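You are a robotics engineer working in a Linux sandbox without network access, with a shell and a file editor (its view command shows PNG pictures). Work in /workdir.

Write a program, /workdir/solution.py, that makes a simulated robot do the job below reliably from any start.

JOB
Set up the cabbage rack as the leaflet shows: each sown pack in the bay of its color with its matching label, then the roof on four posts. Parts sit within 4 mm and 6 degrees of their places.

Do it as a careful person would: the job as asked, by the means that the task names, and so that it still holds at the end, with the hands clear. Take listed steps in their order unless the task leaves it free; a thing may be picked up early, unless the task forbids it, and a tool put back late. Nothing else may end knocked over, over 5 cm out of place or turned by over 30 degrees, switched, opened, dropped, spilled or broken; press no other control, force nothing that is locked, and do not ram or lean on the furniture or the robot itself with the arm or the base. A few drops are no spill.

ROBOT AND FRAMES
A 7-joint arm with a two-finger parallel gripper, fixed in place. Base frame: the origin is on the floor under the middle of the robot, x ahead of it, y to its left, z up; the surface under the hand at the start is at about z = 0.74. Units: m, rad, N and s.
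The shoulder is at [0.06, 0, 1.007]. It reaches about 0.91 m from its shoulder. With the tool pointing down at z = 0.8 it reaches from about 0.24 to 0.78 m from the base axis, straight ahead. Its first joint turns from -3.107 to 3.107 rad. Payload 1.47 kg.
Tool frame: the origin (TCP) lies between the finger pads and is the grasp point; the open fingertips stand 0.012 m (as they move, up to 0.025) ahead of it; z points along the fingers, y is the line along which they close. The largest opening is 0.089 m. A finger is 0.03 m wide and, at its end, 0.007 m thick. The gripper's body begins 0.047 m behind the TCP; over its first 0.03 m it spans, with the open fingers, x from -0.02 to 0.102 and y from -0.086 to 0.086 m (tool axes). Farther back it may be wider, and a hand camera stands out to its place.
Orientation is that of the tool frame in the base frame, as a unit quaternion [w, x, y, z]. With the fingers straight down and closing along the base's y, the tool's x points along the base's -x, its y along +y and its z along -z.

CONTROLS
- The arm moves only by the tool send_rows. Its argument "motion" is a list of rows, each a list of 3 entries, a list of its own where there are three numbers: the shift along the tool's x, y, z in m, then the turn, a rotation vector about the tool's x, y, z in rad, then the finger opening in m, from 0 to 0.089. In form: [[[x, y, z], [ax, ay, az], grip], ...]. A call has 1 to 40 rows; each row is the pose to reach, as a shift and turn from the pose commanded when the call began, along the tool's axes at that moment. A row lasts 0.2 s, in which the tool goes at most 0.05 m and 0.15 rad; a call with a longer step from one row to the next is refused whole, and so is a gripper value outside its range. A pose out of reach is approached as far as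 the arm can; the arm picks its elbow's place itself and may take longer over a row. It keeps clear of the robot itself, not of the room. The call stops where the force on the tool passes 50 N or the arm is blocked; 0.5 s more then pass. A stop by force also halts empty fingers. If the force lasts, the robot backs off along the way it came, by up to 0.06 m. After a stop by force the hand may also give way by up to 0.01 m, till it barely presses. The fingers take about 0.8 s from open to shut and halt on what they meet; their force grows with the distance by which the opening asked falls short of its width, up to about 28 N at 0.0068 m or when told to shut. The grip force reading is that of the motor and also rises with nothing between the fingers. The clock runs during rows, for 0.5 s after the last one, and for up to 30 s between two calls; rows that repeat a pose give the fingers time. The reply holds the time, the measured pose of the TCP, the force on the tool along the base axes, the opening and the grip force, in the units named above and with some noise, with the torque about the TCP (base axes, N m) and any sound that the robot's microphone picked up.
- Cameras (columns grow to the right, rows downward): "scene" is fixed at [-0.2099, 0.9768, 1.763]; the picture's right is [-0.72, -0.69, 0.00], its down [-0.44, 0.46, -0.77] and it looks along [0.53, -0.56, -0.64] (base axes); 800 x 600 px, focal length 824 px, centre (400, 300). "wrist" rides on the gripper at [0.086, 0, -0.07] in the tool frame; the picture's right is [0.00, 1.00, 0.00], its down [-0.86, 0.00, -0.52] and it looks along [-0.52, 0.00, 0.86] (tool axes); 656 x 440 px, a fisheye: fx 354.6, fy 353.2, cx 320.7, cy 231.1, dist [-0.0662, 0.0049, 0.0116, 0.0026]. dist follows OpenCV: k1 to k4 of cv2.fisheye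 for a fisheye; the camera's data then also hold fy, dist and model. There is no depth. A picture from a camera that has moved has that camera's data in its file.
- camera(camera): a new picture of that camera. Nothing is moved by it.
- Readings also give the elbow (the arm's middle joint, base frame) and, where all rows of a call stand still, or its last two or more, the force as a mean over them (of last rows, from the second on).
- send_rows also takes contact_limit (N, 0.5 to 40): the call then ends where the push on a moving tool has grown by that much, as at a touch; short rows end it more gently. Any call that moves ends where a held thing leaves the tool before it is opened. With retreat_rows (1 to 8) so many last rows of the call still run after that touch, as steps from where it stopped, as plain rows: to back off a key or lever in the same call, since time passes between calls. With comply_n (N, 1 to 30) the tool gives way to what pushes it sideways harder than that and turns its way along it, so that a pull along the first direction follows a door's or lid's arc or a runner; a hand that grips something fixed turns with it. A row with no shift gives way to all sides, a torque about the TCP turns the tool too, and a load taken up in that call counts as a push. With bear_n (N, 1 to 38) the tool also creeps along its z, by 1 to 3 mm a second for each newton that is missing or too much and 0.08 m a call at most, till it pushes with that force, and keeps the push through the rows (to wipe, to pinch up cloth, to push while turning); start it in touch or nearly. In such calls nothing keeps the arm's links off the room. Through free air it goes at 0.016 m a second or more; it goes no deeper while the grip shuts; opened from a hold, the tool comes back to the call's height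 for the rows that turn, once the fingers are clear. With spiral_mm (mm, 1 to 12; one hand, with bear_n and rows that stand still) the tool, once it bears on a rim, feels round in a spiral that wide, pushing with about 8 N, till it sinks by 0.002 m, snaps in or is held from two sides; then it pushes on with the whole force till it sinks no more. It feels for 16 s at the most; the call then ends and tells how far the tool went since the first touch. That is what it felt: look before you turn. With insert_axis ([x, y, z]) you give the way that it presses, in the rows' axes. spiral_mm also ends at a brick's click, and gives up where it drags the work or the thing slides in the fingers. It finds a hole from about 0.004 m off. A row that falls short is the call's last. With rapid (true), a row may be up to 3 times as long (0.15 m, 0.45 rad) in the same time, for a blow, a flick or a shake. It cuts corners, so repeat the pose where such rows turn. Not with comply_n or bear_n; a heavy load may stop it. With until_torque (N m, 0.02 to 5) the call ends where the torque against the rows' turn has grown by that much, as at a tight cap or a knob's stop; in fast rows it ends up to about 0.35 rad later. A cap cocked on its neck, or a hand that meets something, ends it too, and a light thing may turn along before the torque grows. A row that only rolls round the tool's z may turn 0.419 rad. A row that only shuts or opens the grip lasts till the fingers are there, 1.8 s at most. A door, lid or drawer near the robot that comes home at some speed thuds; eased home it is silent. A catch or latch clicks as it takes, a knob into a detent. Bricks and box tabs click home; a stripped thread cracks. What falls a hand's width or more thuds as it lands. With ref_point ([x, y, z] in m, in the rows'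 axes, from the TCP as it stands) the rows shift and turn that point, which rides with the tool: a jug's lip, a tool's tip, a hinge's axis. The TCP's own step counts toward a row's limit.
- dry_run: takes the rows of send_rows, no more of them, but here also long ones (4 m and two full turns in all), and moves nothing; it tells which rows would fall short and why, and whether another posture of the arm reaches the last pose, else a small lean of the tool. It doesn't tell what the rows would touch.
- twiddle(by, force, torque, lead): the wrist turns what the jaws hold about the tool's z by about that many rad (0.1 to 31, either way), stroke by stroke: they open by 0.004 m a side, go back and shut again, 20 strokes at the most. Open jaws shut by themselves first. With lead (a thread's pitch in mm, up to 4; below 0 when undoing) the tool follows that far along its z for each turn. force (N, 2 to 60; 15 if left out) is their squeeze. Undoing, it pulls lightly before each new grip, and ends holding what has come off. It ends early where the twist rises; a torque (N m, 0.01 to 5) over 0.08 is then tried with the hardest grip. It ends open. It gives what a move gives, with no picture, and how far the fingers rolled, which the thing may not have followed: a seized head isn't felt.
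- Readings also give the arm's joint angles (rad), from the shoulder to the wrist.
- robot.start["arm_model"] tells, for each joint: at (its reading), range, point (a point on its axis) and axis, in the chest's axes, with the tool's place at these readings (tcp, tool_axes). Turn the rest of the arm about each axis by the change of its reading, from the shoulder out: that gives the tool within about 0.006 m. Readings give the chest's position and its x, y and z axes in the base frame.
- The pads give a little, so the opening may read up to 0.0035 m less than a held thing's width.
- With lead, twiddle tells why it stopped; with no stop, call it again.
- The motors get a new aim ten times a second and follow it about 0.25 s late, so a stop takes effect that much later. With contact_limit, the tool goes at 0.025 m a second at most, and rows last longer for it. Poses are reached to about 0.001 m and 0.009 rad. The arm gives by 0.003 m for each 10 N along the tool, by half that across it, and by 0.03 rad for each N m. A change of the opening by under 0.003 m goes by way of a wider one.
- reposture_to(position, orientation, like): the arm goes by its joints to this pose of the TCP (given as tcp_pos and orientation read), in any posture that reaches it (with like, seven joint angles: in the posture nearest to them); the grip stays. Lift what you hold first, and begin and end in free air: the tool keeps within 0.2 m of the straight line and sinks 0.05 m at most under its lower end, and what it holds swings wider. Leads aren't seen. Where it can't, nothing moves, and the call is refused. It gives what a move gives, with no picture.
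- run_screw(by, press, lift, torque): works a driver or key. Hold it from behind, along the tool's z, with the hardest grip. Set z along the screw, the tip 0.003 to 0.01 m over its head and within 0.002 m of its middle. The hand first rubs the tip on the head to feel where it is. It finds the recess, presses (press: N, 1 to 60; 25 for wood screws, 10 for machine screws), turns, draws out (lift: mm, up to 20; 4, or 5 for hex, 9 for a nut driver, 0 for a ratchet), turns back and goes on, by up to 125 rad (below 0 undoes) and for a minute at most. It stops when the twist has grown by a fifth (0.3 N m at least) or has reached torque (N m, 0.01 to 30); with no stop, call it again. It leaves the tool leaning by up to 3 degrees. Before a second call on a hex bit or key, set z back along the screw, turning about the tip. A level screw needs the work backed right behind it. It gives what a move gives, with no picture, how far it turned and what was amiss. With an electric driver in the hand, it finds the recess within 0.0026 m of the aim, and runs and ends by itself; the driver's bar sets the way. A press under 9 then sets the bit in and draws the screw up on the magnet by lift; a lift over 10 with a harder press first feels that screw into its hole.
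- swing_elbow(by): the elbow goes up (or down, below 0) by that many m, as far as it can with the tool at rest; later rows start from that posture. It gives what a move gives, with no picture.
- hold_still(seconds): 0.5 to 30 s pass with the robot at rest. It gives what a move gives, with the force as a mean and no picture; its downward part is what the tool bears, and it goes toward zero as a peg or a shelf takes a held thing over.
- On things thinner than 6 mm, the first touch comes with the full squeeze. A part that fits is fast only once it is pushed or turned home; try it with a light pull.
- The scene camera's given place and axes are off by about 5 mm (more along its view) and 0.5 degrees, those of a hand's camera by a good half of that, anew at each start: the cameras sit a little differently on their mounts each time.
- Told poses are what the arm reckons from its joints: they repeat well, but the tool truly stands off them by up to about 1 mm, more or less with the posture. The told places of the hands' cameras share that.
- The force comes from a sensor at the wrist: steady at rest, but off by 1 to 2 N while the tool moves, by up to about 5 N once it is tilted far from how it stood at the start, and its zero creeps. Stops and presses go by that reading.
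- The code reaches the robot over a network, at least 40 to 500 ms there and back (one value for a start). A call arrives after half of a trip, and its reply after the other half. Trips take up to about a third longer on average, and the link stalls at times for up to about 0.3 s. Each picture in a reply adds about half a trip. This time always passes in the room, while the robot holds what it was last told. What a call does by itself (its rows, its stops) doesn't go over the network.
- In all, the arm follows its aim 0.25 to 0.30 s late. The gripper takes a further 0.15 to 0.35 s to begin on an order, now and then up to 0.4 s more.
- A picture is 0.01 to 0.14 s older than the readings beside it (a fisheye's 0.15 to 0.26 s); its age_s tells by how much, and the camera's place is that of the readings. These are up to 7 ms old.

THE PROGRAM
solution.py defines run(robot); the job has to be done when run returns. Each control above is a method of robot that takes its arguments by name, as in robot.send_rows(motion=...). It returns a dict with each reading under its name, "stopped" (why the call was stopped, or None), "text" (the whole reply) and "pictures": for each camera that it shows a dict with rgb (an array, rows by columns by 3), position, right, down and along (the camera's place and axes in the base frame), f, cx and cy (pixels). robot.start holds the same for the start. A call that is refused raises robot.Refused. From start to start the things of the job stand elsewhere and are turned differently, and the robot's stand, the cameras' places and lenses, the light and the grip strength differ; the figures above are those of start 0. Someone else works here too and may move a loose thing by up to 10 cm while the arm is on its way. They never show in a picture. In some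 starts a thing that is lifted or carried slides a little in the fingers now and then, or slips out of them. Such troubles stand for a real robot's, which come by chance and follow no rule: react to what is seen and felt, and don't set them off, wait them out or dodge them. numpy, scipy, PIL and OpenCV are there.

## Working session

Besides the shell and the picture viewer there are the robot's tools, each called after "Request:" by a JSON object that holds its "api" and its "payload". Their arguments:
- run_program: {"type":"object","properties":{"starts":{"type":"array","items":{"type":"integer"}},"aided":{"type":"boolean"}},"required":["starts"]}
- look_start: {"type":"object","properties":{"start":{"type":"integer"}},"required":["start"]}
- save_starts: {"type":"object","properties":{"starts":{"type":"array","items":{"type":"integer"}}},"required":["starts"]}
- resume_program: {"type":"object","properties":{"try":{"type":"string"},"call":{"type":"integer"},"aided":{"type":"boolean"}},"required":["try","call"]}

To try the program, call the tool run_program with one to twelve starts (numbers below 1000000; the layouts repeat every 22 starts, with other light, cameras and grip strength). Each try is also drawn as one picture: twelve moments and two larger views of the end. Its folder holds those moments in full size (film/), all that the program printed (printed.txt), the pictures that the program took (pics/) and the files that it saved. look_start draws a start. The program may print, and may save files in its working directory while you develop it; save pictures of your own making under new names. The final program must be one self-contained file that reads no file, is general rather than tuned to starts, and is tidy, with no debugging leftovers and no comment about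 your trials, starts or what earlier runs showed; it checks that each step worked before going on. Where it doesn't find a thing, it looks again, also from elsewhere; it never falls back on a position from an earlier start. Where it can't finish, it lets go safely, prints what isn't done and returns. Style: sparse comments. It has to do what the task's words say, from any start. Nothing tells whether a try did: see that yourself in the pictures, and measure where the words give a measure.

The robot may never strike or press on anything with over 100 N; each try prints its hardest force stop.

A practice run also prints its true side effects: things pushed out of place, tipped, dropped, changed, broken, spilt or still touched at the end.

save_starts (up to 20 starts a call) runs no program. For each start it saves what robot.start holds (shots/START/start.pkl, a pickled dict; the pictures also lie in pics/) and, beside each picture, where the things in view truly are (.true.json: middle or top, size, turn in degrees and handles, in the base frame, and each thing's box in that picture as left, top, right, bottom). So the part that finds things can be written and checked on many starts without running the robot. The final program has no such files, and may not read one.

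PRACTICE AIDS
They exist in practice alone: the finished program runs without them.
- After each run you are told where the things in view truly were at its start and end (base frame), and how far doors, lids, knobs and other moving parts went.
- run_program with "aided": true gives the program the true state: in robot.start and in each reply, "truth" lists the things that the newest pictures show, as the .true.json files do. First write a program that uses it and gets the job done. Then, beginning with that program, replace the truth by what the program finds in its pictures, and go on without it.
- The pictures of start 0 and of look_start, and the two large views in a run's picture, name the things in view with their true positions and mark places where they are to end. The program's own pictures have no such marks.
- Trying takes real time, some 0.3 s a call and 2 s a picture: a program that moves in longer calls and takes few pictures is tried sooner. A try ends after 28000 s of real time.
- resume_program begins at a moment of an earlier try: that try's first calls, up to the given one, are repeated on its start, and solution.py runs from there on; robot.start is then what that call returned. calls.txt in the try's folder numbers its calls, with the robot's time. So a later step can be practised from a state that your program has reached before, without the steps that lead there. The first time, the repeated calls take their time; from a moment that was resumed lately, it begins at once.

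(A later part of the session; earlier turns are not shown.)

Request:
{"api": "run_program", "payload": {"starts": [88,89,90,91,92,93,94,95,96,97,98,99], "aided": true}}

```text
start 88: the program ran to its end; ended at 522 s after 257 calls; force stops 0; side effects: cr label flat on the floor; picture: runs/032_start88/film.png
truly, at the start (base frame, m): rack base middle [0.547, 0.089, 0.76], turned -95.0 degrees; green cell pack middle [0.6, 0.431, 0.769], turned 80.0 degrees; green stake label middle [0.403, -0.245, 0.796], turned -119.0 degrees; red cell pack middle [0.388, 0.521, 0.769], turned 84.0 degrees; red stake label middle [0.45, -0.161, 0.796], turned -119.0 degrees; yellow cell pack middle [0.659, 0.564, 0.769], turned 53.0 degrees; yellow stake label middle [0.387, -0.273, 0.796], turned -119.0 degrees; blue cell pack middle [0.582, 0.323, 0.769], turned -81.0 degrees; blue stake label middle [0.432, -0.188, 0.796], turned -119.0 degrees; purple cell pack middle [0.427, 0.364, 0.769], turned 177.0 degrees; purple stake label middle [0.416, -0.215, 0.796], turned -119.0 degrees; roof post middle [0.624, -0.166, 0.849], turned -68.0 degrees; roof post middle [0.642, -0.211, 0.849], turned -68.0 degrees; roof post middle [0.66, -0.255, 0.849], turned -68.0 degrees; roof post middle [0.678, -0.299, 0.849], turned -68.0 degrees; rack roof middle [0.347, 0.102, 0.757], turned -90.0 degrees
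truly, at the end (base frame, m): rack base middle [0.547, 0.089, 0.76], turned -95.0 degrees; green cell pack middle [0.559, 0.204, 0.779], turned -95.0 degrees; green stake label middle [0.401, -0.244, 0.796], turned -119.0 degrees; red cell pack middle [0.552, 0.146, 0.779], turned -95.0 degrees; red stake label middle [0.448, -0.16, 0.796], turned -119.0 degrees; yellow cell pack middle [0.547, 0.088, 0.779], turned -95.0 degrees; yellow stake label middle [0.385, -0.272, 0.796], turned -119.0 degrees; blue cell pack middle [0.542, 0.032, 0.779], turned -96.0 degrees; blue stake label middle [0.585, 0.028, 0.822], turned 84.0 degrees; purple cell pack middle [0.538, -0.029, 0.779], turned -95.0 degrees; roof post middle [0.624, -0.166, 0.849], turned -68.0 degrees; roof post middle [0.642, -0.211, 0.849], turned -68.0 degrees; roof post middle [0.66, -0.255, 0.849], turned -68.0 degrees; roof post middle [0.678, -0.299, 0.849], turned -68.0 degrees; rack roof middle [0.347, 0.102, 0.757], turned -90.0 degrees; label block middle [0.416, -0.215, 0.758], turned -119.0 degrees
Not done: green label, red label, yellow label, purple label, first post, second post, third post, fourth post, roof (the purple label is not to be found).

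start 89: the program ran to its end; ended at 1168 s after 551 calls; force stops 0; side effects: none; picture: runs/032_start89/film.png
truly, at the start (base frame, m): rack base middle [0.615, 0.179, 0.76], turned -85.0 degrees; green cell pack middle [0.636, 0.527, 0.769], turned 107.0 degrees; green stake label middle [0.45, -0.135, 0.796], turned -57.0 degrees; red cell pack middle [0.493, 0.448, 0.769], turned -134.0 degrees; red stake label middle [0.397, -0.055, 0.796], turned -57.0 degrees; yellow cell pack middle [0.67, 0.635, 0.769], turned -91.0 degrees; yellow stake label middle [0.467, -0.162, 0.796], turned -57.0 degrees; blue cell pack middle [0.632, 0.442, 0.769], turned -89.0 degrees; blue stake label middle [0.412, -0.083, 0.796], turned -57.0 degrees; purple cell pack middle [0.425, 0.623, 0.769], turned 22.0 degrees; purple stake label middle [0.43, -0.11, 0.796], turned -57.0 degrees; roof post middle [0.624, -0.078, 0.849], turned -73.0 degrees; roof post middle [0.638, -0.124, 0.849], turned -73.0 degrees; roof post middle [0.652, -0.17, 0.849], turned -73.0 degrees; roof post middle [0.666, -0.216, 0.849], turned -73.0 degrees; rack roof middle [0.407, 0.18, 0.757], turned -94.0 degrees
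truly, at the end (base frame, m): rack base middle [0.615, 0.179, 0.76], turned -85.0 degrees; green cell pack middle [0.606, 0.296, 0.779], turned -84.0 degrees; green stake label middle [0.649, 0.3, 0.822], turned 96.0 degrees; red cell pack middle [0.611, 0.238, 0.779], turned -85.0 degrees; red stake label middle [0.654, 0.242, 0.822], turned -85.0 degrees; yellow cell pack middle [0.617, 0.181, 0.779], turned -84.0 degrees; yellow stake label middle [0.66, 0.186, 0.822], turned 95.0 degrees; blue cell pack middle [0.622, 0.121, 0.779], turned -85.0 degrees; blue stake label middle [0.664, 0.125, 0.822], turned 95.0 degrees; purple cell pack middle [0.626, 0.062, 0.779], turned -85.0 degrees; purple stake label middle [0.669, 0.065, 0.822], turned -85.0 degrees; roof post middle [0.652, 0.338, 0.853], turned -24.0 degrees; roof post middle [0.681, 0.027, 0.853], turned -53.0 degrees; roof post middle [0.549, 0.329, 0.853], turned -24.0 degrees; roof post middle [0.578, 0.018, 0.853], turned -55.0 degrees; rack roof middle [0.618, 0.177, 0.963], turned -85.0 degrees
Not done: roof (no clear way).

start 90: the program ran to its end; ended at 957 s after 408 calls; force stops 0; side effects: none; picture: runs/032_start90/film.png
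truly, at the start (base frame, m): rack base middle [0.638, 0.131, 0.76], turned -94.0 degrees; green cell pack middle [0.805, 0.399, 0.769], turned 13.0 degrees; green stake label middle [0.422, -0.201, 0.796], turned -83.0 degrees; red cell pack middle [0.568, 0.494, 0.769], turned 18.0 degrees; red stake label middle [0.41, -0.105, 0.796], turned -83.0 degrees; yellow cell pack middle [0.702, 0.536, 0.769], turned -102.0 degrees; yellow stake label middle [0.426, -0.232, 0.796], turned -83.0 degrees; blue cell pack middle [0.629, 0.363, 0.769], turned -91.0 degrees; blue stake label middle [0.411, -0.137, 0.796], turned -83.0 degrees; purple cell pack middle [0.409, 0.531, 0.769], turned 21.0 degrees; purple stake label middle [0.416, -0.169, 0.796], turned -83.0 degrees; roof post middle [0.582, -0.141, 0.849], turned -59.0 degrees; roof post middle [0.607, -0.182, 0.849], turned -59.0 degrees; roof post middle [0.632, -0.223, 0.849], turned -59.0 degrees; roof post middle [0.656, -0.264, 0.849], turned -59.0 degrees; rack roof middle [0.403, 0.152, 0.757], turned -88.0 degrees
truly, at the end (base frame, m): rack base middle [0.638, 0.131, 0.76], turned -94.0 degrees; green cell pack middle [0.646, 0.248, 0.779], turned -94.0 degrees; green stake label middle [0.689, 0.246, 0.822], turned 85.0 degrees; red cell pack middle [0.642, 0.188, 0.779], turned -95.0 degrees; yellow cell pack middle [0.639, 0.131, 0.779], turned -95.0 degrees; blue cell pack middle [0.632, 0.072, 0.779], turned -94.0 degrees; purple cell pack middle [0.629, 0.015, 0.779], turned -95.0 degrees; roof post middle [0.702, 0.282, 0.853], turned -19.0 degrees; roof post middle [0.678, -0.029, 0.853], turned -49.0 degrees; roof post middle [0.598, 0.29, 0.853], turned -20.0 degrees; roof post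 middle [0.574, -0.021, 0.853], turned -34.0 degrees; rack roof middle [0.638, 0.13, 0.952], turned -94.0 degrees; leaflet middle [0.867, 0.094, 0.873], turned -94.0 degrees
The cabbage rack is set up.

start 91: the program ran to its end; ended at 1074 s after 493 calls; force stops 0; side effects: none; picture: runs/032_start91/film.png
truly, at the start (base frame, m): rack base middle [0.615, 0.122, 0.76], turned -88.0 degrees; green cell pack middle [0.53, 0.532, 0.769], turned -179.0 degrees; green stake label middle [0.486, -0.203, 0.796], turned -94.0 degrees; red cell pack middle [0.411, 0.412, 0.769], turned -87.0 degrees; red stake label middle [0.493, -0.107, 0.796], turned -94.0 degrees; yellow cell pack middle [0.724, 0.578, 0.769], turned 81.0 degrees; yellow stake label middle [0.484, -0.235, 0.796], turned -94.0 degrees; blue cell pack middle [0.63, 0.351, 0.769], turned -93.0 degrees; blue stake label middle [0.488, -0.139, 0.796], turned -94.0 degrees; purple cell pack middle [0.442, 0.561, 0.769], turned 179.0 degrees; purple stake label middle [0.486, -0.171, 0.796], turned -94.0 degrees; roof post middle [0.605, -0.131, 0.849], turned -99.0 degrees; roof post middle [0.598, -0.179, 0.849], turned -99.0 degrees; roof post middle [0.59, -0.226, 0.849], turned -99.0 degrees; roof post middle [0.583, -0.274, 0.849], turned -99.0 degrees; rack roof middle [0.416, 0.169, 0.757], turned -93.0 degrees
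truly, at the end (base frame, m): rack base middle [0.615, 0.122, 0.76], turned -88.0 degrees; green cell pack middle [0.61, 0.239, 0.779], turned -87.0 degrees; red cell pack middle [0.613, 0.179, 0.779], turned -88.0 degrees; yellow cell pack middle [0.616, 0.122, 0.779], turned -87.0 degrees; blue cell pack middle [0.618, 0.063, 0.779], turned -88.0 degrees; blue stake label middle [0.662, 0.065, 0.822], turned -87.0 degrees; purple cell pack middle [0.62, 0.006, 0.779], turned -88.0 degrees; purple stake label middle [0.661, 0.008, 0.822], turned 92.0 degrees; roof post middle [0.661, 0.279, 0.853], turned -42.0 degrees; roof post middle [0.674, -0.032, 0.853], turned -73.0 degrees; roof post middle [0.557, 0.275, 0.853], turned -28.0 degrees; roof post middle [0.569, -0.037, 0.853], turned -73.0 degrees; rack roof middle [0.617, 0.122, 0.952], turned -88.0 degrees
The cabbage rack is set up.

start 92: the program ran to its end; ended at 872 s after 452 calls; force stops 0; side effects: none; picture: runs/032_start92/film.png
truly, at the start (base frame, m): rack base middle [0.598, 0.078, 0.76], turned -98.0 degrees; green cell pack middle [0.624, 0.445, 0.769], turned -84.0 degrees; green stake label middle [0.388, -0.211, 0.796], turned -87.0 degrees; red cell pack middle [0.38, 0.362, 0.769], turned -117.0 degrees; red stake label middle [0.382, -0.115, 0.796], turned -87.0 degrees; yellow cell pack middle [0.677, 0.532, 0.769], turned -95.0 degrees; yellow stake label middle [0.389, -0.243, 0.796], turned -87.0 degrees; blue cell pack middle [0.667, 0.338, 0.769], turned -54.0 degrees; blue stake label middle [0.382, -0.148, 0.796], turned -87.0 degrees; purple cell pack middle [0.439, 0.567, 0.769], turned 100.0 degrees; purple stake label middle [0.383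, -0.18, 0.796], turned -87.0 degrees; roof post middle [0.596, -0.199, 0.849], turned -83.0 degrees; roof post middle [0.603, -0.247, 0.849], turned -83.0 degrees; roof post middle [0.609, -0.294, 0.849], turned -83.0 degrees; roof post middle [0.615, -0.342, 0.849], turned -83.0 degrees; rack roof middle [0.406, 0.11, 0.757], turned -90.0 degrees
truly, at the end (base frame, m): rack base middle [0.598, 0.079, 0.76], turned -98.0 degrees; green cell pack middle [0.614, 0.194, 0.779], turned -97.0 degrees; green stake label middle [0.656, 0.19, 0.822], turned 81.0 degrees; red cell pack middle [0.605, 0.138, 0.779], turned -98.0 degrees; red stake label middle [0.649, 0.132, 0.822], turned -98.0 degrees; yellow cell pack middle [0.6, 0.079, 0.779], turned -98.0 degrees; yellow stake label middle [0.455, -0.036, 0.753], turned 98.0 degrees; blue cell pack middle [0.59, 0.02, 0.779], turned -98.0 degrees; blue stake label middle [0.634, 0.013, 0.822], turned 82.0 degrees; purple cell pack middle [0.582, -0.038, 0.779], turned -98.0 degrees; purple stake label middle [0.624, -0.047, 0.822], turned -98.0 degrees; roof post middle [0.596, -0.199, 0.849], turned -83.0 degrees; roof post middle [0.603, -0.247, 0.849], turned -83.0 degrees; roof post middle [0.609, -0.294, 0.849], turned -83.0 degrees; roof post middle [0.615, -0.342, 0.849], turned -83.0 degrees; rack roof middle [0.407, 0.109, 0.757], turned -90.0 degrees
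Not done: yellow label, first post, second post, third post, fourth post, roof (the arm was stopped on its way).

start 93: the program ran to its end; ended at 1100 s after 561 calls; force stops 0; side effects: none; picture: runs/032_start93/film.png
truly, at the start (base frame, m): rack base middle [0.559, 0.045, 0.76], turned -94.0 degrees; green cell pack middle [0.66, 0.446, 0.769], turned 123.0 degrees; green stake label middle [0.468, -0.314, 0.796], turned -98.0 degrees; red cell pack middle [0.409, 0.274, 0.769], turned -87.0 degrees; red stake label middle [0.482, -0.219, 0.796], turned -98.0 degrees; yellow cell pack middle [0.46, 0.549, 0.769], turned -103.0 degrees; yellow stake label middle [0.463, -0.346, 0.796], turned -98.0 degrees; blue cell pack middle [0.581, 0.312, 0.769], turned -78.0 degrees; blue stake label middle [0.474, -0.251, 0.796], turned -98.0 degrees; purple cell pack middle [0.42, 0.422, 0.769], turned -126.0 degrees; purple stake label middle [0.47, -0.282, 0.796], turned -98.0 degrees; roof post middle [0.665, -0.214, 0.849], turned -95.0 degrees; roof post middle [0.66, -0.262, 0.849], turned -95.0 degrees; roof post middle [0.656, -0.309, 0.849], turned -95.0 degrees; roof post middle [0.652, -0.357, 0.849], turned -95.0 degrees; rack roof middle [0.337, 0.013, 0.757], turned -95.0 degrees
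truly, at the end (base frame, m): rack base middle [0.559, 0.045, 0.76], turned -94.0 degrees; green cell pack middle [0.568, 0.161, 0.779], turned -94.0 degrees; green stake label middle [0.609, 0.154, 0.822], turned -94.0 degrees; red cell pack middle [0.564, 0.101, 0.779], turned -94.0 degrees; red stake label middle [0.607, 0.097, 0.822], turned -94.0 degrees; yellow cell pack middle [0.56, 0.045, 0.779], turned -94.0 degrees; yellow stake label middle [0.604, 0.042, 0.822], turned -94.0 degrees; blue cell pack middle [0.556, -0.014, 0.779], turned -94.0 degrees; blue stake label middle [0.599, -0.018, 0.822], turned 86.0 degrees; purple cell pack middle [0.55, -0.072, 0.779], turned -94.0 degrees; purple stake label middle [0.595, -0.075, 0.822], turned -94.0 degrees; roof post middle [0.672, 0.226, 0.748], turned -179.0 degrees; roof post middle [0.66, -0.262, 0.849], turned -95.0 degrees; roof post middle [0.656, -0.309, 0.849], turned -95.0 degrees; roof post middle [0.652, -0.357, 0.849], turned -95.0 degrees; rack roof middle [0.337, 0.013, 0.757], turned -95.0 degrees
Not done: first post, second post, third post, fourth post, roof (the first post cannot be got at).

start 94: the program ran to its end; ended at 778 s after 403 calls; force stops 0; side effects: none; picture: runs/032_start94/film.png
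truly, at the start (base frame, m): rack base middle [0.605, 0.059, 0.76], turned -93.0 degrees; green cell pack middle [0.711, 0.494, 0.769], turned 74.0 degrees; green stake label middle [0.463, -0.278, 0.796], turned -100.0 degrees; red cell pack middle [0.42, 0.333, 0.769], turned -103.0 degrees; red stake label middle [0.479, -0.184, 0.796], turned -100.0 degrees; yellow cell pack middle [0.546, 0.44, 0.769], turned 7.0 degrees; yellow stake label middle [0.457, -0.31, 0.796], turned -100.0 degrees; blue cell pack middle [0.679, 0.36, 0.769], turned 0.0 degrees; blue stake label middle [0.471, -0.215, 0.796], turned -100.0 degrees; purple cell pack middle [0.438, 0.475, 0.769], turned -164.0 degrees; purple stake label middle [0.466, -0.246, 0.796], turned -100.0 degrees; roof post middle [0.594, -0.197, 0.849], turned -99.0 degrees; roof post middle [0.587, -0.244, 0.849], turned -99.0 degrees; roof post middle [0.58, -0.292, 0.849], turned -99.0 degrees; roof post middle [0.573, -0.339, 0.849], turned -99.0 degrees; rack roof middle [0.413, 0.098, 0.757], turned -90.0 degrees
truly, at the end (base frame, m): rack base middle [0.605, 0.059, 0.76], turned -93.0 degrees; green cell pack middle [0.612, 0.174, 0.779], turned -94.0 degrees; red cell pack middle [0.609, 0.116, 0.779], turned -93.0 degrees; yellow cell pack middle [0.605, 0.059, 0.779], turned -94.0 degrees; blue cell pack middle [0.601, 0.001, 0.779], turned -94.0 degrees; purple cell pack middle [0.598, -0.058, 0.779], turned -94.0 degrees; purple stake label middle [0.641, -0.062, 0.822], turned -94.0 degrees; roof post middle [0.666, 0.212, 0.853], turned -25.0 degrees; roof post middle [0.648, -0.099, 0.853], turned -79.0 degrees; roof post middle [0.562, 0.217, 0.853], turned -33.0 degrees; roof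 post middle [0.544, -0.094, 0.853], turned -79.0 degrees; rack roof middle [0.606, 0.06, 0.952], turned -93.0 degrees; leaflet middle [0.869, 0.066, 0.873], turned -94.0 degrees
The cabbage rack is set up.

start 95: the program ran to its end; ended at 607 s after 293 calls; force stops 0; side effects: none; picture: runs/032_start95/film.png
truly, at the start (base frame, m): rack base middle [0.564, 0.216, 0.76], turned -87.0 degrees; green cell pack middle [0.591, 0.523, 0.769], turned -98.0 degrees; green stake label middle [0.346, -0.117, 0.796], turned -113.0 degrees; red cell pack middle [0.381, 0.446, 0.769], turned 77.0 degrees; red stake label middle [0.382, -0.029, 0.796], turned -113.0 degrees; yellow cell pack middle [0.687, 0.615, 0.769], turned 116.0 degrees; yellow stake label middle [0.333, -0.147, 0.796], turned -113.0 degrees; blue cell pack middle [0.557, 0.438, 0.769], turned -88.0 degrees; blue stake label middle [0.368, -0.057, 0.796], turned -113.0 degrees; purple cell pack middle [0.365, 0.586, 0.769], turned 33.0 degrees; purple stake label middle [0.355, -0.087, 0.796], turned -113.0 degrees; roof post middle [0.599, -0.087, 0.849], turned -64.0 degrees; roof post middle [0.62, -0.13, 0.849], turned -64.0 degrees; roof post middle [0.641, -0.173, 0.849], turned -64.0 degrees; roof post middle [0.662, -0.216, 0.849], turned -64.0 degrees; rack roof middle [0.384, 0.209, 0.757], turned -92.0 degrees
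truly, at the end (base frame, m): rack base middle [0.564, 0.216, 0.76], turned -87.0 degrees; green cell pack middle [0.559, 0.331, 0.779], turned -88.0 degrees; green stake label middle [0.602, 0.333, 0.822], turned -87.0 degrees; red cell pack middle [0.561, 0.275, 0.779], turned -87.0 degrees; red stake label middle [0.38, -0.028, 0.796], turned -113.0 degrees; yellow cell pack middle [0.564, 0.216, 0.779], turned -87.0 degrees; yellow stake label middle [0.331, -0.146, 0.796], turned -113.0 degrees; blue cell pack middle [0.568, 0.158, 0.779], turned -87.0 degrees; blue stake label middle [0.367, -0.057, 0.796], turned -113.0 degrees; purple cell pack middle [0.57, 0.1, 0.779], turned -87.0 degrees; purple stake label middle [0.577, 0.038, 0.751], turned 84.0 degrees; roof post middle [0.599, -0.087, 0.849], turned -64.0 degrees; roof post middle [0.62, -0.13, 0.849], turned -64.0 degrees; roof post middle [0.641, -0.173, 0.849], turned -64.0 degrees; roof post middle [0.662, -0.216, 0.849], turned -64.0 degrees; rack roof middle [0.384, 0.209, 0.757], turned -92.0 degrees
Not done: red label, yellow label, blue label, purple label, first post, second post, third post, fourth post, roof (the purple label is not to be found).

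start 96: the program ran to its end; ended at 510 s after 227 calls; force stops 0; side effects: none; picture: runs/032_start96/film.png
truly, at the start (base frame, m): rack base middle [0.566, 0.021, 0.76], turned -92.0 degrees; green cell pack middle [0.654, 0.354, 0.769], turned 95.0 degrees; green stake label middle [0.362, -0.271, 0.796], turned -117.0 degrees; red cell pack middle [0.364, 0.305, 0.769], turned -86.0 degrees; red stake label middle [0.405, -0.185, 0.796], turned -117.0 degrees; yellow cell pack middle [0.51, 0.552, 0.769], turned 109.0 degrees; yellow stake label middle [0.348, -0.3, 0.796], turned -117.0 degrees; blue cell pack middle [0.511, 0.287, 0.769], turned -97.0 degrees; blue stake label middle [0.388, -0.213, 0.796], turned -117.0 degrees; purple cell pack middle [0.385, 0.429, 0.769], turned 102.0 degrees; purple stake label middle [0.374, -0.241, 0.796], turned -117.0 degrees; roof post middle [0.647, -0.232, 0.849], turned -111.0 degrees; roof post middle [0.63, -0.277, 0.849], turned -111.0 degrees; roof post middle [0.613, -0.322, 0.849], turned -111.0 degrees; roof post middle [0.595, -0.367, 0.849], turned -111.0 degrees; rack roof middle [0.39, 0.052, 0.757], turned -93.0 degrees
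truly, at the end (base frame, m): rack base middle [0.566, 0.021, 0.76], turned -92.0 degrees; green cell pack middle [0.57, 0.137, 0.779], turned -92.0 degrees; green stake label middle [0.361, -0.27, 0.796], turned -116.0 degrees; red cell pack middle [0.568, 0.078, 0.779], turned -91.0 degrees; red stake label middle [0.611, 0.078, 0.822], turned -91.0 degrees; yellow cell pack middle [0.568, 0.021, 0.779], turned -92.0 degrees; yellow stake label middle [0.346, -0.299, 0.796], turned -116.0 degrees; blue cell pack middle [0.564, -0.037, 0.779], turned -92.0 degrees; blue stake label middle [0.608, -0.039, 0.822], turned -92.0 degrees; purple cell pack middle [0.562, -0.096, 0.779], turned -92.0 degrees; purple stake label middle [0.606, -0.098, 0.822], turned -92.0 degrees; roof post middle [0.647, -0.232, 0.849], turned -111.0 degrees; roof post middle [0.63, -0.277, 0.849], turned -111.0 degrees; roof post middle [0.613, -0.322, 0.849], turned -111.0 degrees; roof post middle [0.595, -0.367, 0.849], turned -111.0 degrees; rack roof middle [0.39, 0.052, 0.757], turned -93.0 degrees
Not done: green label, yellow label, first post, second post, third post, fourth post, roof (the green label is not to be found).

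start 97: the program ran to its end; ended at 898 s after 433 calls; force stops 0; side effects: none; picture: runs/032_start97/film.png
truly, at the start (base frame, m): rack base middle [0.545, 0.163, 0.76], turned -93.0 degrees; green cell pack middle [0.476, 0.465, 0.769], turned -87.0 degrees; green stake label middle [0.324, -0.164, 0.796], turned -87.0 degrees; red cell pack middle [0.396, 0.398, 0.769], turned -87.0 degrees; red stake label middle [0.319, -0.068, 0.796], turned -87.0 degrees; yellow cell pack middle [0.57, 0.582, 0.769], turned 110.0 degrees; yellow stake label middle [0.325, -0.196, 0.796], turned -87.0 degrees; blue cell pack middle [0.603, 0.401, 0.769], turned -88.0 degrees; blue stake label middle [0.318, -0.1, 0.796], turned -87.0 degrees; purple cell pack middle [0.383, 0.61, 0.769], turned -13.0 degrees; purple stake label middle [0.319, -0.132, 0.796], turned -87.0 degrees; roof post middle [0.649, -0.116, 0.849], turned -118.0 degrees; roof post middle [0.627, -0.159, 0.849], turned -118.0 degrees; roof post middle [0.604, -0.201, 0.849], turned -118.0 degrees; roof post middle [0.582, -0.244, 0.849], turned -118.0 degrees; rack roof middle [0.362, 0.168, 0.757], turned -86.0 degrees
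truly, at the end (base frame, m): rack base middle [0.545, 0.163, 0.76], turned -93.0 degrees; green cell pack middle [0.553, 0.277, 0.779], turned -94.0 degrees; green stake label middle [0.596, 0.274, 0.822], turned 87.0 degrees; red cell pack middle [0.549, 0.221, 0.779], turned -93.0 degrees; red stake label middle [0.592, 0.219, 0.822], turned 87.0 degrees; yellow cell pack middle [0.546, 0.163, 0.779], turned -93.0 degrees; yellow stake label middle [0.588, 0.162, 0.822], turned -93.0 degrees; blue cell pack middle [0.543, 0.104, 0.779], turned -93.0 degrees; blue stake label middle [0.588, 0.102, 0.822], turned 87.0 degrees; purple cell pack middle [0.54, 0.047, 0.779], turned -93.0 degrees; purple stake label middle [0.582, 0.045, 0.822], turned -93.0 degrees; roof post middle [0.649, -0.116, 0.849], turned -118.0 degrees; roof post middle [0.567, -0.024, 0.748], turned -91.0 degrees; roof post middle [0.588, 0.004, 0.853], turned -124.0 degrees; roof post middle [0.606, 0.315, 0.853], turned -93.0 degrees; rack roof middle [0.362, 0.168, 0.757], turned -86.0 degrees
Not done: first post, second post, roof (the second post cannot be got at).

start 98: the program ran to its end; ended at 556 s after 289 calls; force stops 0; side effects: none; picture: runs/032_start98/film.png
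truly, at the start (base frame, m): rack base middle [0.398, 0.467, 0.76], turned -59.0 degrees; green cell pack middle [0.217, 0.773, 0.769], turned 77.0 degrees; green stake label middle [0.52, 0.121, 0.796], turned -12.0 degrees; red cell pack middle [0.069, 0.52, 0.769], turned -42.0 degrees; red stake label middle [0.426, 0.141, 0.796], turned -12.0 degrees; yellow cell pack middle [-0.049, 0.753, 0.769], turned 96.0 degrees; yellow stake label middle [0.552, 0.114, 0.796], turned -12.0 degrees; blue cell pack middle [0.187, 0.61, 0.769], turned -47.0 degrees; blue stake label middle [0.457, 0.132, 0.796], turned -12.0 degrees; purple cell pack middle [0.013, 0.59, 0.769], turned -68.0 degrees; purple stake label middle [0.488, 0.125, 0.796], turned -12.0 degrees; roof post middle [0.602, 0.298, 0.849], turned -44.0 degrees; roof post middle [0.636, 0.264, 0.849], turned -44.0 degrees; roof post middle [0.671, 0.23, 0.849], turned -44.0 degrees; roof post middle [0.705, 0.197, 0.849], turned -44.0 degrees; rack roof middle [0.257, 0.303, 0.757], turned -47.0 degrees
truly, at the end (base frame, m): rack base middle [0.398, 0.467, 0.76], turned -59.0 degrees; green cell pack middle [0.337, 0.566, 0.779], turned -59.0 degrees; green stake label middle [0.149, 0.511, 0.741], turned 140.0 degrees; red cell pack middle [0.367, 0.517, 0.779], turned -58.0 degrees; red stake label middle [0.404, 0.54, 0.822], turned 121.0 degrees; yellow cell pack middle [0.398, 0.467, 0.779], turned -59.0 degrees; yellow stake label middle [0.551, 0.113, 0.796], turned -12.0 degrees; blue cell pack middle [0.427, 0.418, 0.779], turned -58.0 degrees; blue stake label middle [0.463, 0.441, 0.822], turned 121.0 degrees; purple cell pack middle [0.459, 0.367, 0.779], turned -59.0 degrees;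 purple stake label middle [0.497, 0.388, 0.822], turned 121.0 degrees; roof post middle [0.602, 0.298, 0.849], turned -44.0 degrees; roof post middle [0.636, 0.264, 0.849], turned -44.0 degrees; roof post middle [0.671, 0.23, 0.849], turned -44.0 degrees; roof post middle [0.705, 0.197, 0.849], turned -44.0 degrees; rack roof middle [0.257, 0.304, 0.757], turned -47.0 degrees
Not done: green label, yellow label, first post, second post, third post, fourth post, roof (it found no way there; nothing moved).

start 99: the program ran to its end; ended at 743 s after 404 calls; force stops 0; side effects: none; picture: runs/032_start99/film.png
truly, at the start (base frame, m): rack base middle [0.581, 0.043, 0.76], turned -93.0 degrees; green cell pack middle [0.572, 0.391, 0.769], turned 63.0 degrees; green stake label middle [0.541, -0.306, 0.796], turned -74.0 degrees; red cell pack middle [0.421, 0.301, 0.769], turned -106.0 degrees; red stake label middle [0.515, -0.214, 0.796], turned -74.0 degrees; yellow cell pack middle [0.65, 0.513, 0.769], turned -118.0 degrees; yellow stake label middle [0.55, -0.337, 0.796], turned -74.0 degrees; blue cell pack middle [0.57, 0.287, 0.769], turned -108.0 degrees; blue stake label middle [0.521, -0.245, 0.796], turned -74.0 degrees; purple cell pack middle [0.422, 0.471, 0.769], turned 97.0 degrees; purple stake label middle [0.53, -0.276, 0.796], turned -74.0 degrees; roof post middle [0.665, -0.228, 0.849], turned -70.0 degrees; roof post middle [0.681, -0.273, 0.849], turned -70.0 degrees; roof post middle [0.697, -0.319, 0.849], turned -70.0 degrees; roof post middle [0.713, -0.364, 0.849], turned -70.0 degrees; rack roof middle [0.395, 0.045, 0.757], turned -92.0 degrees
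truly, at the end (base frame, m): rack base middle [0.581, 0.043, 0.76], turned -93.0 degrees; green cell pack middle [0.588, 0.159, 0.779], turned -93.0 degrees; green stake label middle [0.632, 0.156, 0.822], turned 87.0 degrees; red cell pack middle [0.585, 0.1, 0.779], turned -93.0 degrees; yellow cell pack middle [0.582, 0.043, 0.779], turned -93.0 degrees; blue cell pack middle [0.579, -0.015, 0.779], turned -93.0 degrees; purple cell pack middle [0.574, -0.073, 0.779], turned -94.0 degrees; roof post middle [0.641, 0.196, 0.853], turned -33.0 degrees; roof post middle [0.625, -0.115, 0.853], turned -63.0 degrees; roof post middle [0.537, 0.201, 0.853], turned -18.0 degrees; roof post middle [0.521, -0.111, 0.853], turned -63.0 degrees; rack roof middle [0.582, 0.043, 0.952], turned -93.0 degrees; leaflet middle [0.856, 0.155, 0.873], turned -83.0 degrees
The cabbage rack is set up.
```

```bash
cd /workdir; awk '/plan roof 0/{f=1} f' runs/032_start89/notes.txt | cut -c1-210 | head -60; grep -E "seated.*post" runs/032_start89/notes.txt | cut -c1-150 | tail -5
```

```text
416 894s    plan roof 0 0.004 [-0 -0 39.5] [-3.57 0 -0] 0.02 False
419 901s    measure roof 0 0.903 1 [-0.225 -0.345 -0.0006] -0.0282 T[0.4 0.1 -0.0 y0.4 t0]
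422 905s    measure roof 0 0.833 1 [-0.0002 -0.315 0.0005] 0.0325 T[0.4 -0.2 0.0 y0.4 t0]
423 908s    gripped roof 0.02 [-0.2 0.2 0.4] [0.276 0.424 0.2]
424 910s STEP carry
426 914s    held roof 0.898 0.98 [-0.805 0.0767 0.155] [-0.0099 -0.103 0.227] T[0.9 1.5 0.5 y-0.3 t0]
426 914s    measure rack 0 0.567 0.364 [-1.06 -0.759 0] 0.962 T[2.1 0.5 0.0 y0.4 t0]
426 914s    searched rack 0.205 [-24 -4 -0.0007]
428 917s    measure rack 1 0 0.206 [28 28 -0.0007] 12 T[31.2 29.3 0.0 y11.4 t0]
428 917s    searched rack 0.136 [133 7.92 -0.0007]
430 920s    measure rack 0 0 0 [0 0 0] 0 T[3.2 1.3 0.0 y-0.6 t0]
430 920s    searched rack 0.124 [146 23.6 -0.0007]
432 923s survey 17.9 0.42 rac 0.14
434 928s survey 55.9 0.42 rac 0.23
436 933s survey -16.1 0.42 rac 0.23
438 938s survey -34.2 0.66 rac 0.24
440 945s survey 37.9 0.42 rac 0.24
442 949s survey -2.1 0.42 rac 0.24
444 955s survey 77.9 0.42 rac 0.31
446 963s survey -37.1 0.42 rac 0.31
448 966s survey -62.1 0.42 rac 0.31
448 966s SETBACK not found: rack
450 969s STEP carry
451 969s    held roof 0.903 0.98 [0.305 -1.88 -2.21] [-0.486 0.0959 -0.0477] T[0.1 -0.5 0.4 y-0.1 t39]
451 969s STEP carry
453 976s    held roof 0.893 0.981 [0.147 -0.0463 -0.213] [-0.209 -0.0415 -0.0398] T[0.5 0.1 0.3 y0.5 t0]
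453 976s    measure rack 0 0.521 0.344 [-0.375 0.0111 0] 0.138 T[2.8 1.3 0.0 y-0.4 t0]
453 976s    searched rack 0.238 [107 10.4 -0.0007]
458 986s    lowered [-0.0031 0.466 10.3] [0 -0.3 1.4] 0.0205
461 990s    seated roof 0.35 [1.16 -2.73 -1.05] 1.34 True T[-1.6 2.1 -12.0 y1.6 t4]!tilt1
463 993s    seated roof 0.389 [1.17 -3.6 3.24] 1.37 True T[-2.5 1.7 -7.8 y1.8 t4]!tilt1
465 996s    seated roof 0.271 [2.21 -0.68 1.02] 0.7 True T[0.6 0.9 -10.0 y1.3 t4]!tilt1
465 996s STEP find_again roof
468 1000s    hunt roof 0.894 [0.617 0.179 0.951] [0.0642 0.0324 0.997] T[0.7 1.7 -0.8 y0.2 t4]
474 1009s    hunted roof 0.999 [0.644 0.153 0.98] [-0.997 -0.0722 0.0282] T[17.2 -28.6 17.2 y40.5 t4]!tilt88
474 1009s STEP pick ['roof']
474 1009s    nudge roof [0.547 0.196 1] [49.8 -0 0] False [0.045 0 0]
477 1018s    confirm roof 0.0245 [-1.07 6.91 0] T[16.2 -21.8 17.2 y40.9 t4]!tilt88
477 1018s STEP find_again roof
480 1025s    hunt roof 0.995 [0.655 0.169 0.998] [-0.957 -0.264 0.118] T[47.6 -2.7 36.5 y48.0 t4]!tilt83
486 1033s    hunted roof 0.997 [0.594 0.174 0.979] [-0.883 0.379 -0.277] T[-26.3 -13.0 13.4 y-81.4 t4]!tilt106
486 1033s STEP pick ['roof']
486 1033s    nudge roof [0.686 0.145 1.01] [13.8 -0 0] False [-0.045 0 0]
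489 1042s    confirm roof 0.163 [-0.308 -2.96 0] T[-26.6 -16.0 13.4 y-81.3 t4]!tilt106
489 1042s STEP find_again roof
491 1046s    seated roof 0.418 [1.08 -3.5 3.29] 1.4 True T[-2.4 1.8 -7.7 y1.8 t4]!tilt1
493 1048s    seated roof 0.291 [2.27 0.0498 1.4] 0.79 True T[1.3 0.9 -9.6 y1.0 t4]!tilt1
493 1048s STEP find_again roof
496 1054s    hunt roof 0.883 [0.618 0.179 0.952] [-0.0671 -0.0321 0.997] T[1.1 1.7 -0.0 y0.4 t4]
502 1063s    hunted roof 0.999 [0.697 0.242 0.999] [-0.606 -0.795 -0.0045] T[85.0 75.3 36.3 y61.0 t4]!tilt90
502 1063s STEP pick ['roof']
502 1063s    nudge roof [0.784 0.262 1.05] [19 40 -0] False [-0.039 -0.0225 0]
505 1073s    confirm roof -0.134 [-6.86 10 0] T[74.7 86.5 36.3 y73.3 t4]!tilt90
505 1073s STEP find_again roof
508 1078s    hunt roof 0.999 [0.681 0.199 1] [-0.88 -0.434 -0.192] T[72.5 28.1 39.0 y11.9 t4]!tilt101
514 1087s    hunted roof 0.904 [0.618 0.179 0.952] [0.072 -0.0163 0.997] T[0.6 1.0 -0.4 y0.4 t4]
514 1087s STEP pick ['roof']
514 1087s    plan roof 0 0.004 [-0 -0.213 39.5] [4.41 -0 4.13] 0.02 False
517 1095s    confirm roof 0.928 [0.0518 -0.128 0] T[0.6 0.9 -0.4 y0.0 t4]
517 1095s    measure rack 0 0.121 0.161 [-0.85 -1.27 0] 1.37 T[2.3 0.0 0.0 y0.8 t0]
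416 894s    seated first post 0.761 [-4.31 0.109 1.32] 0.916 True T[5.8 5.1 1.3 y-1.9 t0]
416 894s    seated second post 0.0782 [-0.291 0.686 -1.99] 0.292 True T[1.7 0.1 -2.0 y-1.2 t0]
416 894s    seated second post 0.772 [1.63 0.873 0.491] 1.77 True T[2.0 -1.8 0.5 y-2.7 t0]!tilt2
416 894s    seated third post 0.769 [-1.53 -2.35 0.6] 1.02 True T[2.9 4.2 0.6 y-1.3 t0]
416 894s    seated fourth post 0.818 [1.74 0.282 0.934] 2.68 True T[0.8 1.0 0.9 y-1.2 t0]!tilt3
```

```bash
cd /workdir && for d in runs/0{19,21,22,31,32}_start*; do awk -v d=$(basename $d) '/STEP prepare roof/{f=1; print "== " d} f && /measure rack|held roof|lowered|seated roof|SETB/' $d/notes.txt | head -8 | sed -E 's/ +/ /g; s/^[0-9]+ [0-9]+s//; s/(measure rack|held roof) ([^[]*)\[.*T\[/\1 \2 T[/' | cut -c1-110 | tr '\n' ';' ; echo; done | grep -v '^$'
```

```text
== 019_start19; measure rack 0 0.729 0.86  T[1.0 0.4 0.0 y-0.3 t0]; held roof 0.861 0.98  T[0.2 0.2 -0.6 y-0.5 t0]; measure rack 0 0.698 0.437  T[1.0 1.0 0.0 y-0.3 t0]; measure rack 1 0 0.294  T[21.0 8.4 0.0 y8.7 t0]; measure rack 0 0 0  T[1.0 0.4 0.0 y-0.3 t0]; SETBACK not found: rack; held roof 0.863 0.98  T[0.8 1.3 0.3 y-0.3 t0];
== 019_start2; measure rack 0 0.674 0.892  T[1.4 0.0 0.0 y-0.4 t0]; SETBACK the arm was stopped on its way; SETBACK no clear way; SETBACK no clear way; SETBACK no clear way; SETBACK no clear way; SETBACK no clear way;
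== 022_start11; measure rack 0 0.694 0.887  T[1.0 0.4 0.0 y0.3 t0]; held roof 0.871 0.98  T[-1.0 1.1 0.1 y0.2 t0]; measure rack 0 0.804 0.741  T[0.4 1.3 0.0 y0.2 t0]; lowered [1.17 0.509 -0.19] [0.4 -0.1 -0.1] 0.02; seated roof 0.78 [0.0354 0.287 -0.384] 0.133 True T[-0.3 0.2 -0.4 y0.2 t0];
== 022_start14; measure rack 0 0.612 0.861  T[-0.2 -0.8 0.0 y0.4 t0]; held roof 0.905 0.98  T[-0.8 -0.3 0.2 y0.3 t0]; measure rack 0 0.652 0.529  T[0.8 -0.8 0.0 y0.8 t0]; measure rack 0 0 0  T[-0.2 -0.8 0.0 y0.4 t0]; measure rack 0 0 0  T[-0.2 -0.8 0.0 y0.4 t0]; measure rack 0 0 0  T[0.6 -3.5 0.0 y0.7 t0]; SETBACK rack not found;
== 022_start3; measure rack 0 0.789 0.89  T[-0.6 0.7 0.0 y0.6 t0]; SETBACK the arm was stopped on its way; measure rack 0 0.441 0.348  T[-0.6 0.2 0.0 y0.6 t0]; measure rack 0 0.485 0.385  T[-0.7 0.8 0.0 y0.7 t0]; measure rack 0 0.423 0.748  T[-0.4 0.8 0.0 y0.7 t0]; SETBACK no clear way; SETBACK no clear way;
== 031_start12; measure rack 0 0.789 0.903  T[-1.6 -1.4 0.0 y0.4 t0]; held roof 0.8 0.979  T[-0.7 -0.4 -0.1 y-0.1 t0]; measure rack 0 0.922 0.603  T[-1.4 -0.8 0.0 y0.4 t0]; lowered [0.24 0.649 0.0951] [0 -0.3 1.2] 0.02; seated roof 0.738 [0.269 0.264 -0.149] 0.186 True T[-0.2 -0.1 -0.1 y0.4 t0];
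== 031_start17; measure rack 0 0.63 0.871  T[-0.5 0.4 0.0 y-0.1 t0]; held roof 0.899 0.98  T[-0.5 0.1 -0.1 y0.1 t0]; measure rack 0 0.75 0.676  T[0.1 -0.4 0.0 y0.2 t0]; lowered [0.778 0.406 -0.115] [-0.2 0.4 0.9] 0.0199; seated roof 0.781 [-0.435 -0.0975 -0.287] 0.023 True T[-1.0 0.1 -0.3 y0.0 t0];
== 032_start89; measure rack 0 0.557 0.848  T[3.2 1.3 0.0 y-0.6 t0]; held roof 0.898 0.98  T[0.9 1.5 0.5 y-0.3 t0]; measure rack 0 0.567 0.364  T[2.1 0.5 0.0 y0.4 t0]; measure rack 1 0 0.206  T[31.2 29.3 0.0 y11.4 t0]; measure rack 0 0 0  T[3.2 1.3 0.0 y-0.6 t0]; SETBACK not found: rack; held roof 0.903 0.98  T[0.1 -0.5 0.4 y-0.1 t39];
== 032_start90; measure rack 0 0.734 0.871  T[-2.3 -0.7 0.0 y-0.3 t0]; held roof 0.929 0.98  T[-1.9 -0.0 0.3 y-0.3 t0]; measure rack 0 0.676 0.41  T[-2.0 -0.9 0.0 y-0.4 t0]; measure rack 0 0 0  T[-2.3 -0.7 0.0 y-0.3 t0]; measure rack 0 0 0  T[-2.3 -0.7 0.0 y-0.3 t0]; SETBACK not found: rack; held roof 0.95 0.982  T[-0.9 1.0 -0.6 y-0.4 t40];
== 032_start91; measure rack 0 0.713 0.88  T[0.0 -0.6 0.0 y0.4 t0]; held roof 0.905 0.981  T[-1.6 -0.9 0.1 y0.4 t0]; measure rack 0 0.726 0.485  T[-0.1 -1.2 0.0 y0.3 t0]; measure rack 0 0 0  T[0.0 -0.6 0.0 y0.4 t0]; measure rack 0 0 0  T[0.0 -0.6 0.0 y0.4 t0]; SETBACK not found: rack; held roof 0.906 0.983  T[-0.6 -1.1 0.6 y-0.3 t40];
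== 032_start94; measure rack 0 0.862 0.869  T[0.2 0.5 0.0 y-0.4 t0]; held roof 0.874 0.98  T[-0.7 0.8 0.1 y-0.3 t0]; measure rack 0 0.857 0.539  T[0.0 0.3 0.0 y-0.4 t0]; measure rack 0 0 0  T[0.2 0.5 0.0 y-0.4 t0]; measure rack 0 0 0  T[0.2 0.5 0.0 y-0.4 t0]; SETBACK not found: rack; held roof 0.883 0.98  T[-0.8 0.2 0.8 y0.3 t40];
== 032_start99; measure rack 0 0.709 0.884  T[0.1 -1.1 0.0 y-0.4 t0]; measure rack 0 0.66 0.913  T[0.3 -0.9 0.0 y-0.2 t0]; held roof 0.899 0.98  T[-1.4 -1.0 -0.2 y-0.4 t0]; measure rack 0 0.673 0.703  T[-0.1 -1.1 0.0 y-0.2 t0]; lowered [0.899 0.0066 0.105] [-0.2 -0.1 -0.2] 0.02; seated roof 0.752 [-0.056 -0.202 0.0087] 0.0794 True T[-1.3 -1.1 0.0 y-0.3 t0];
```

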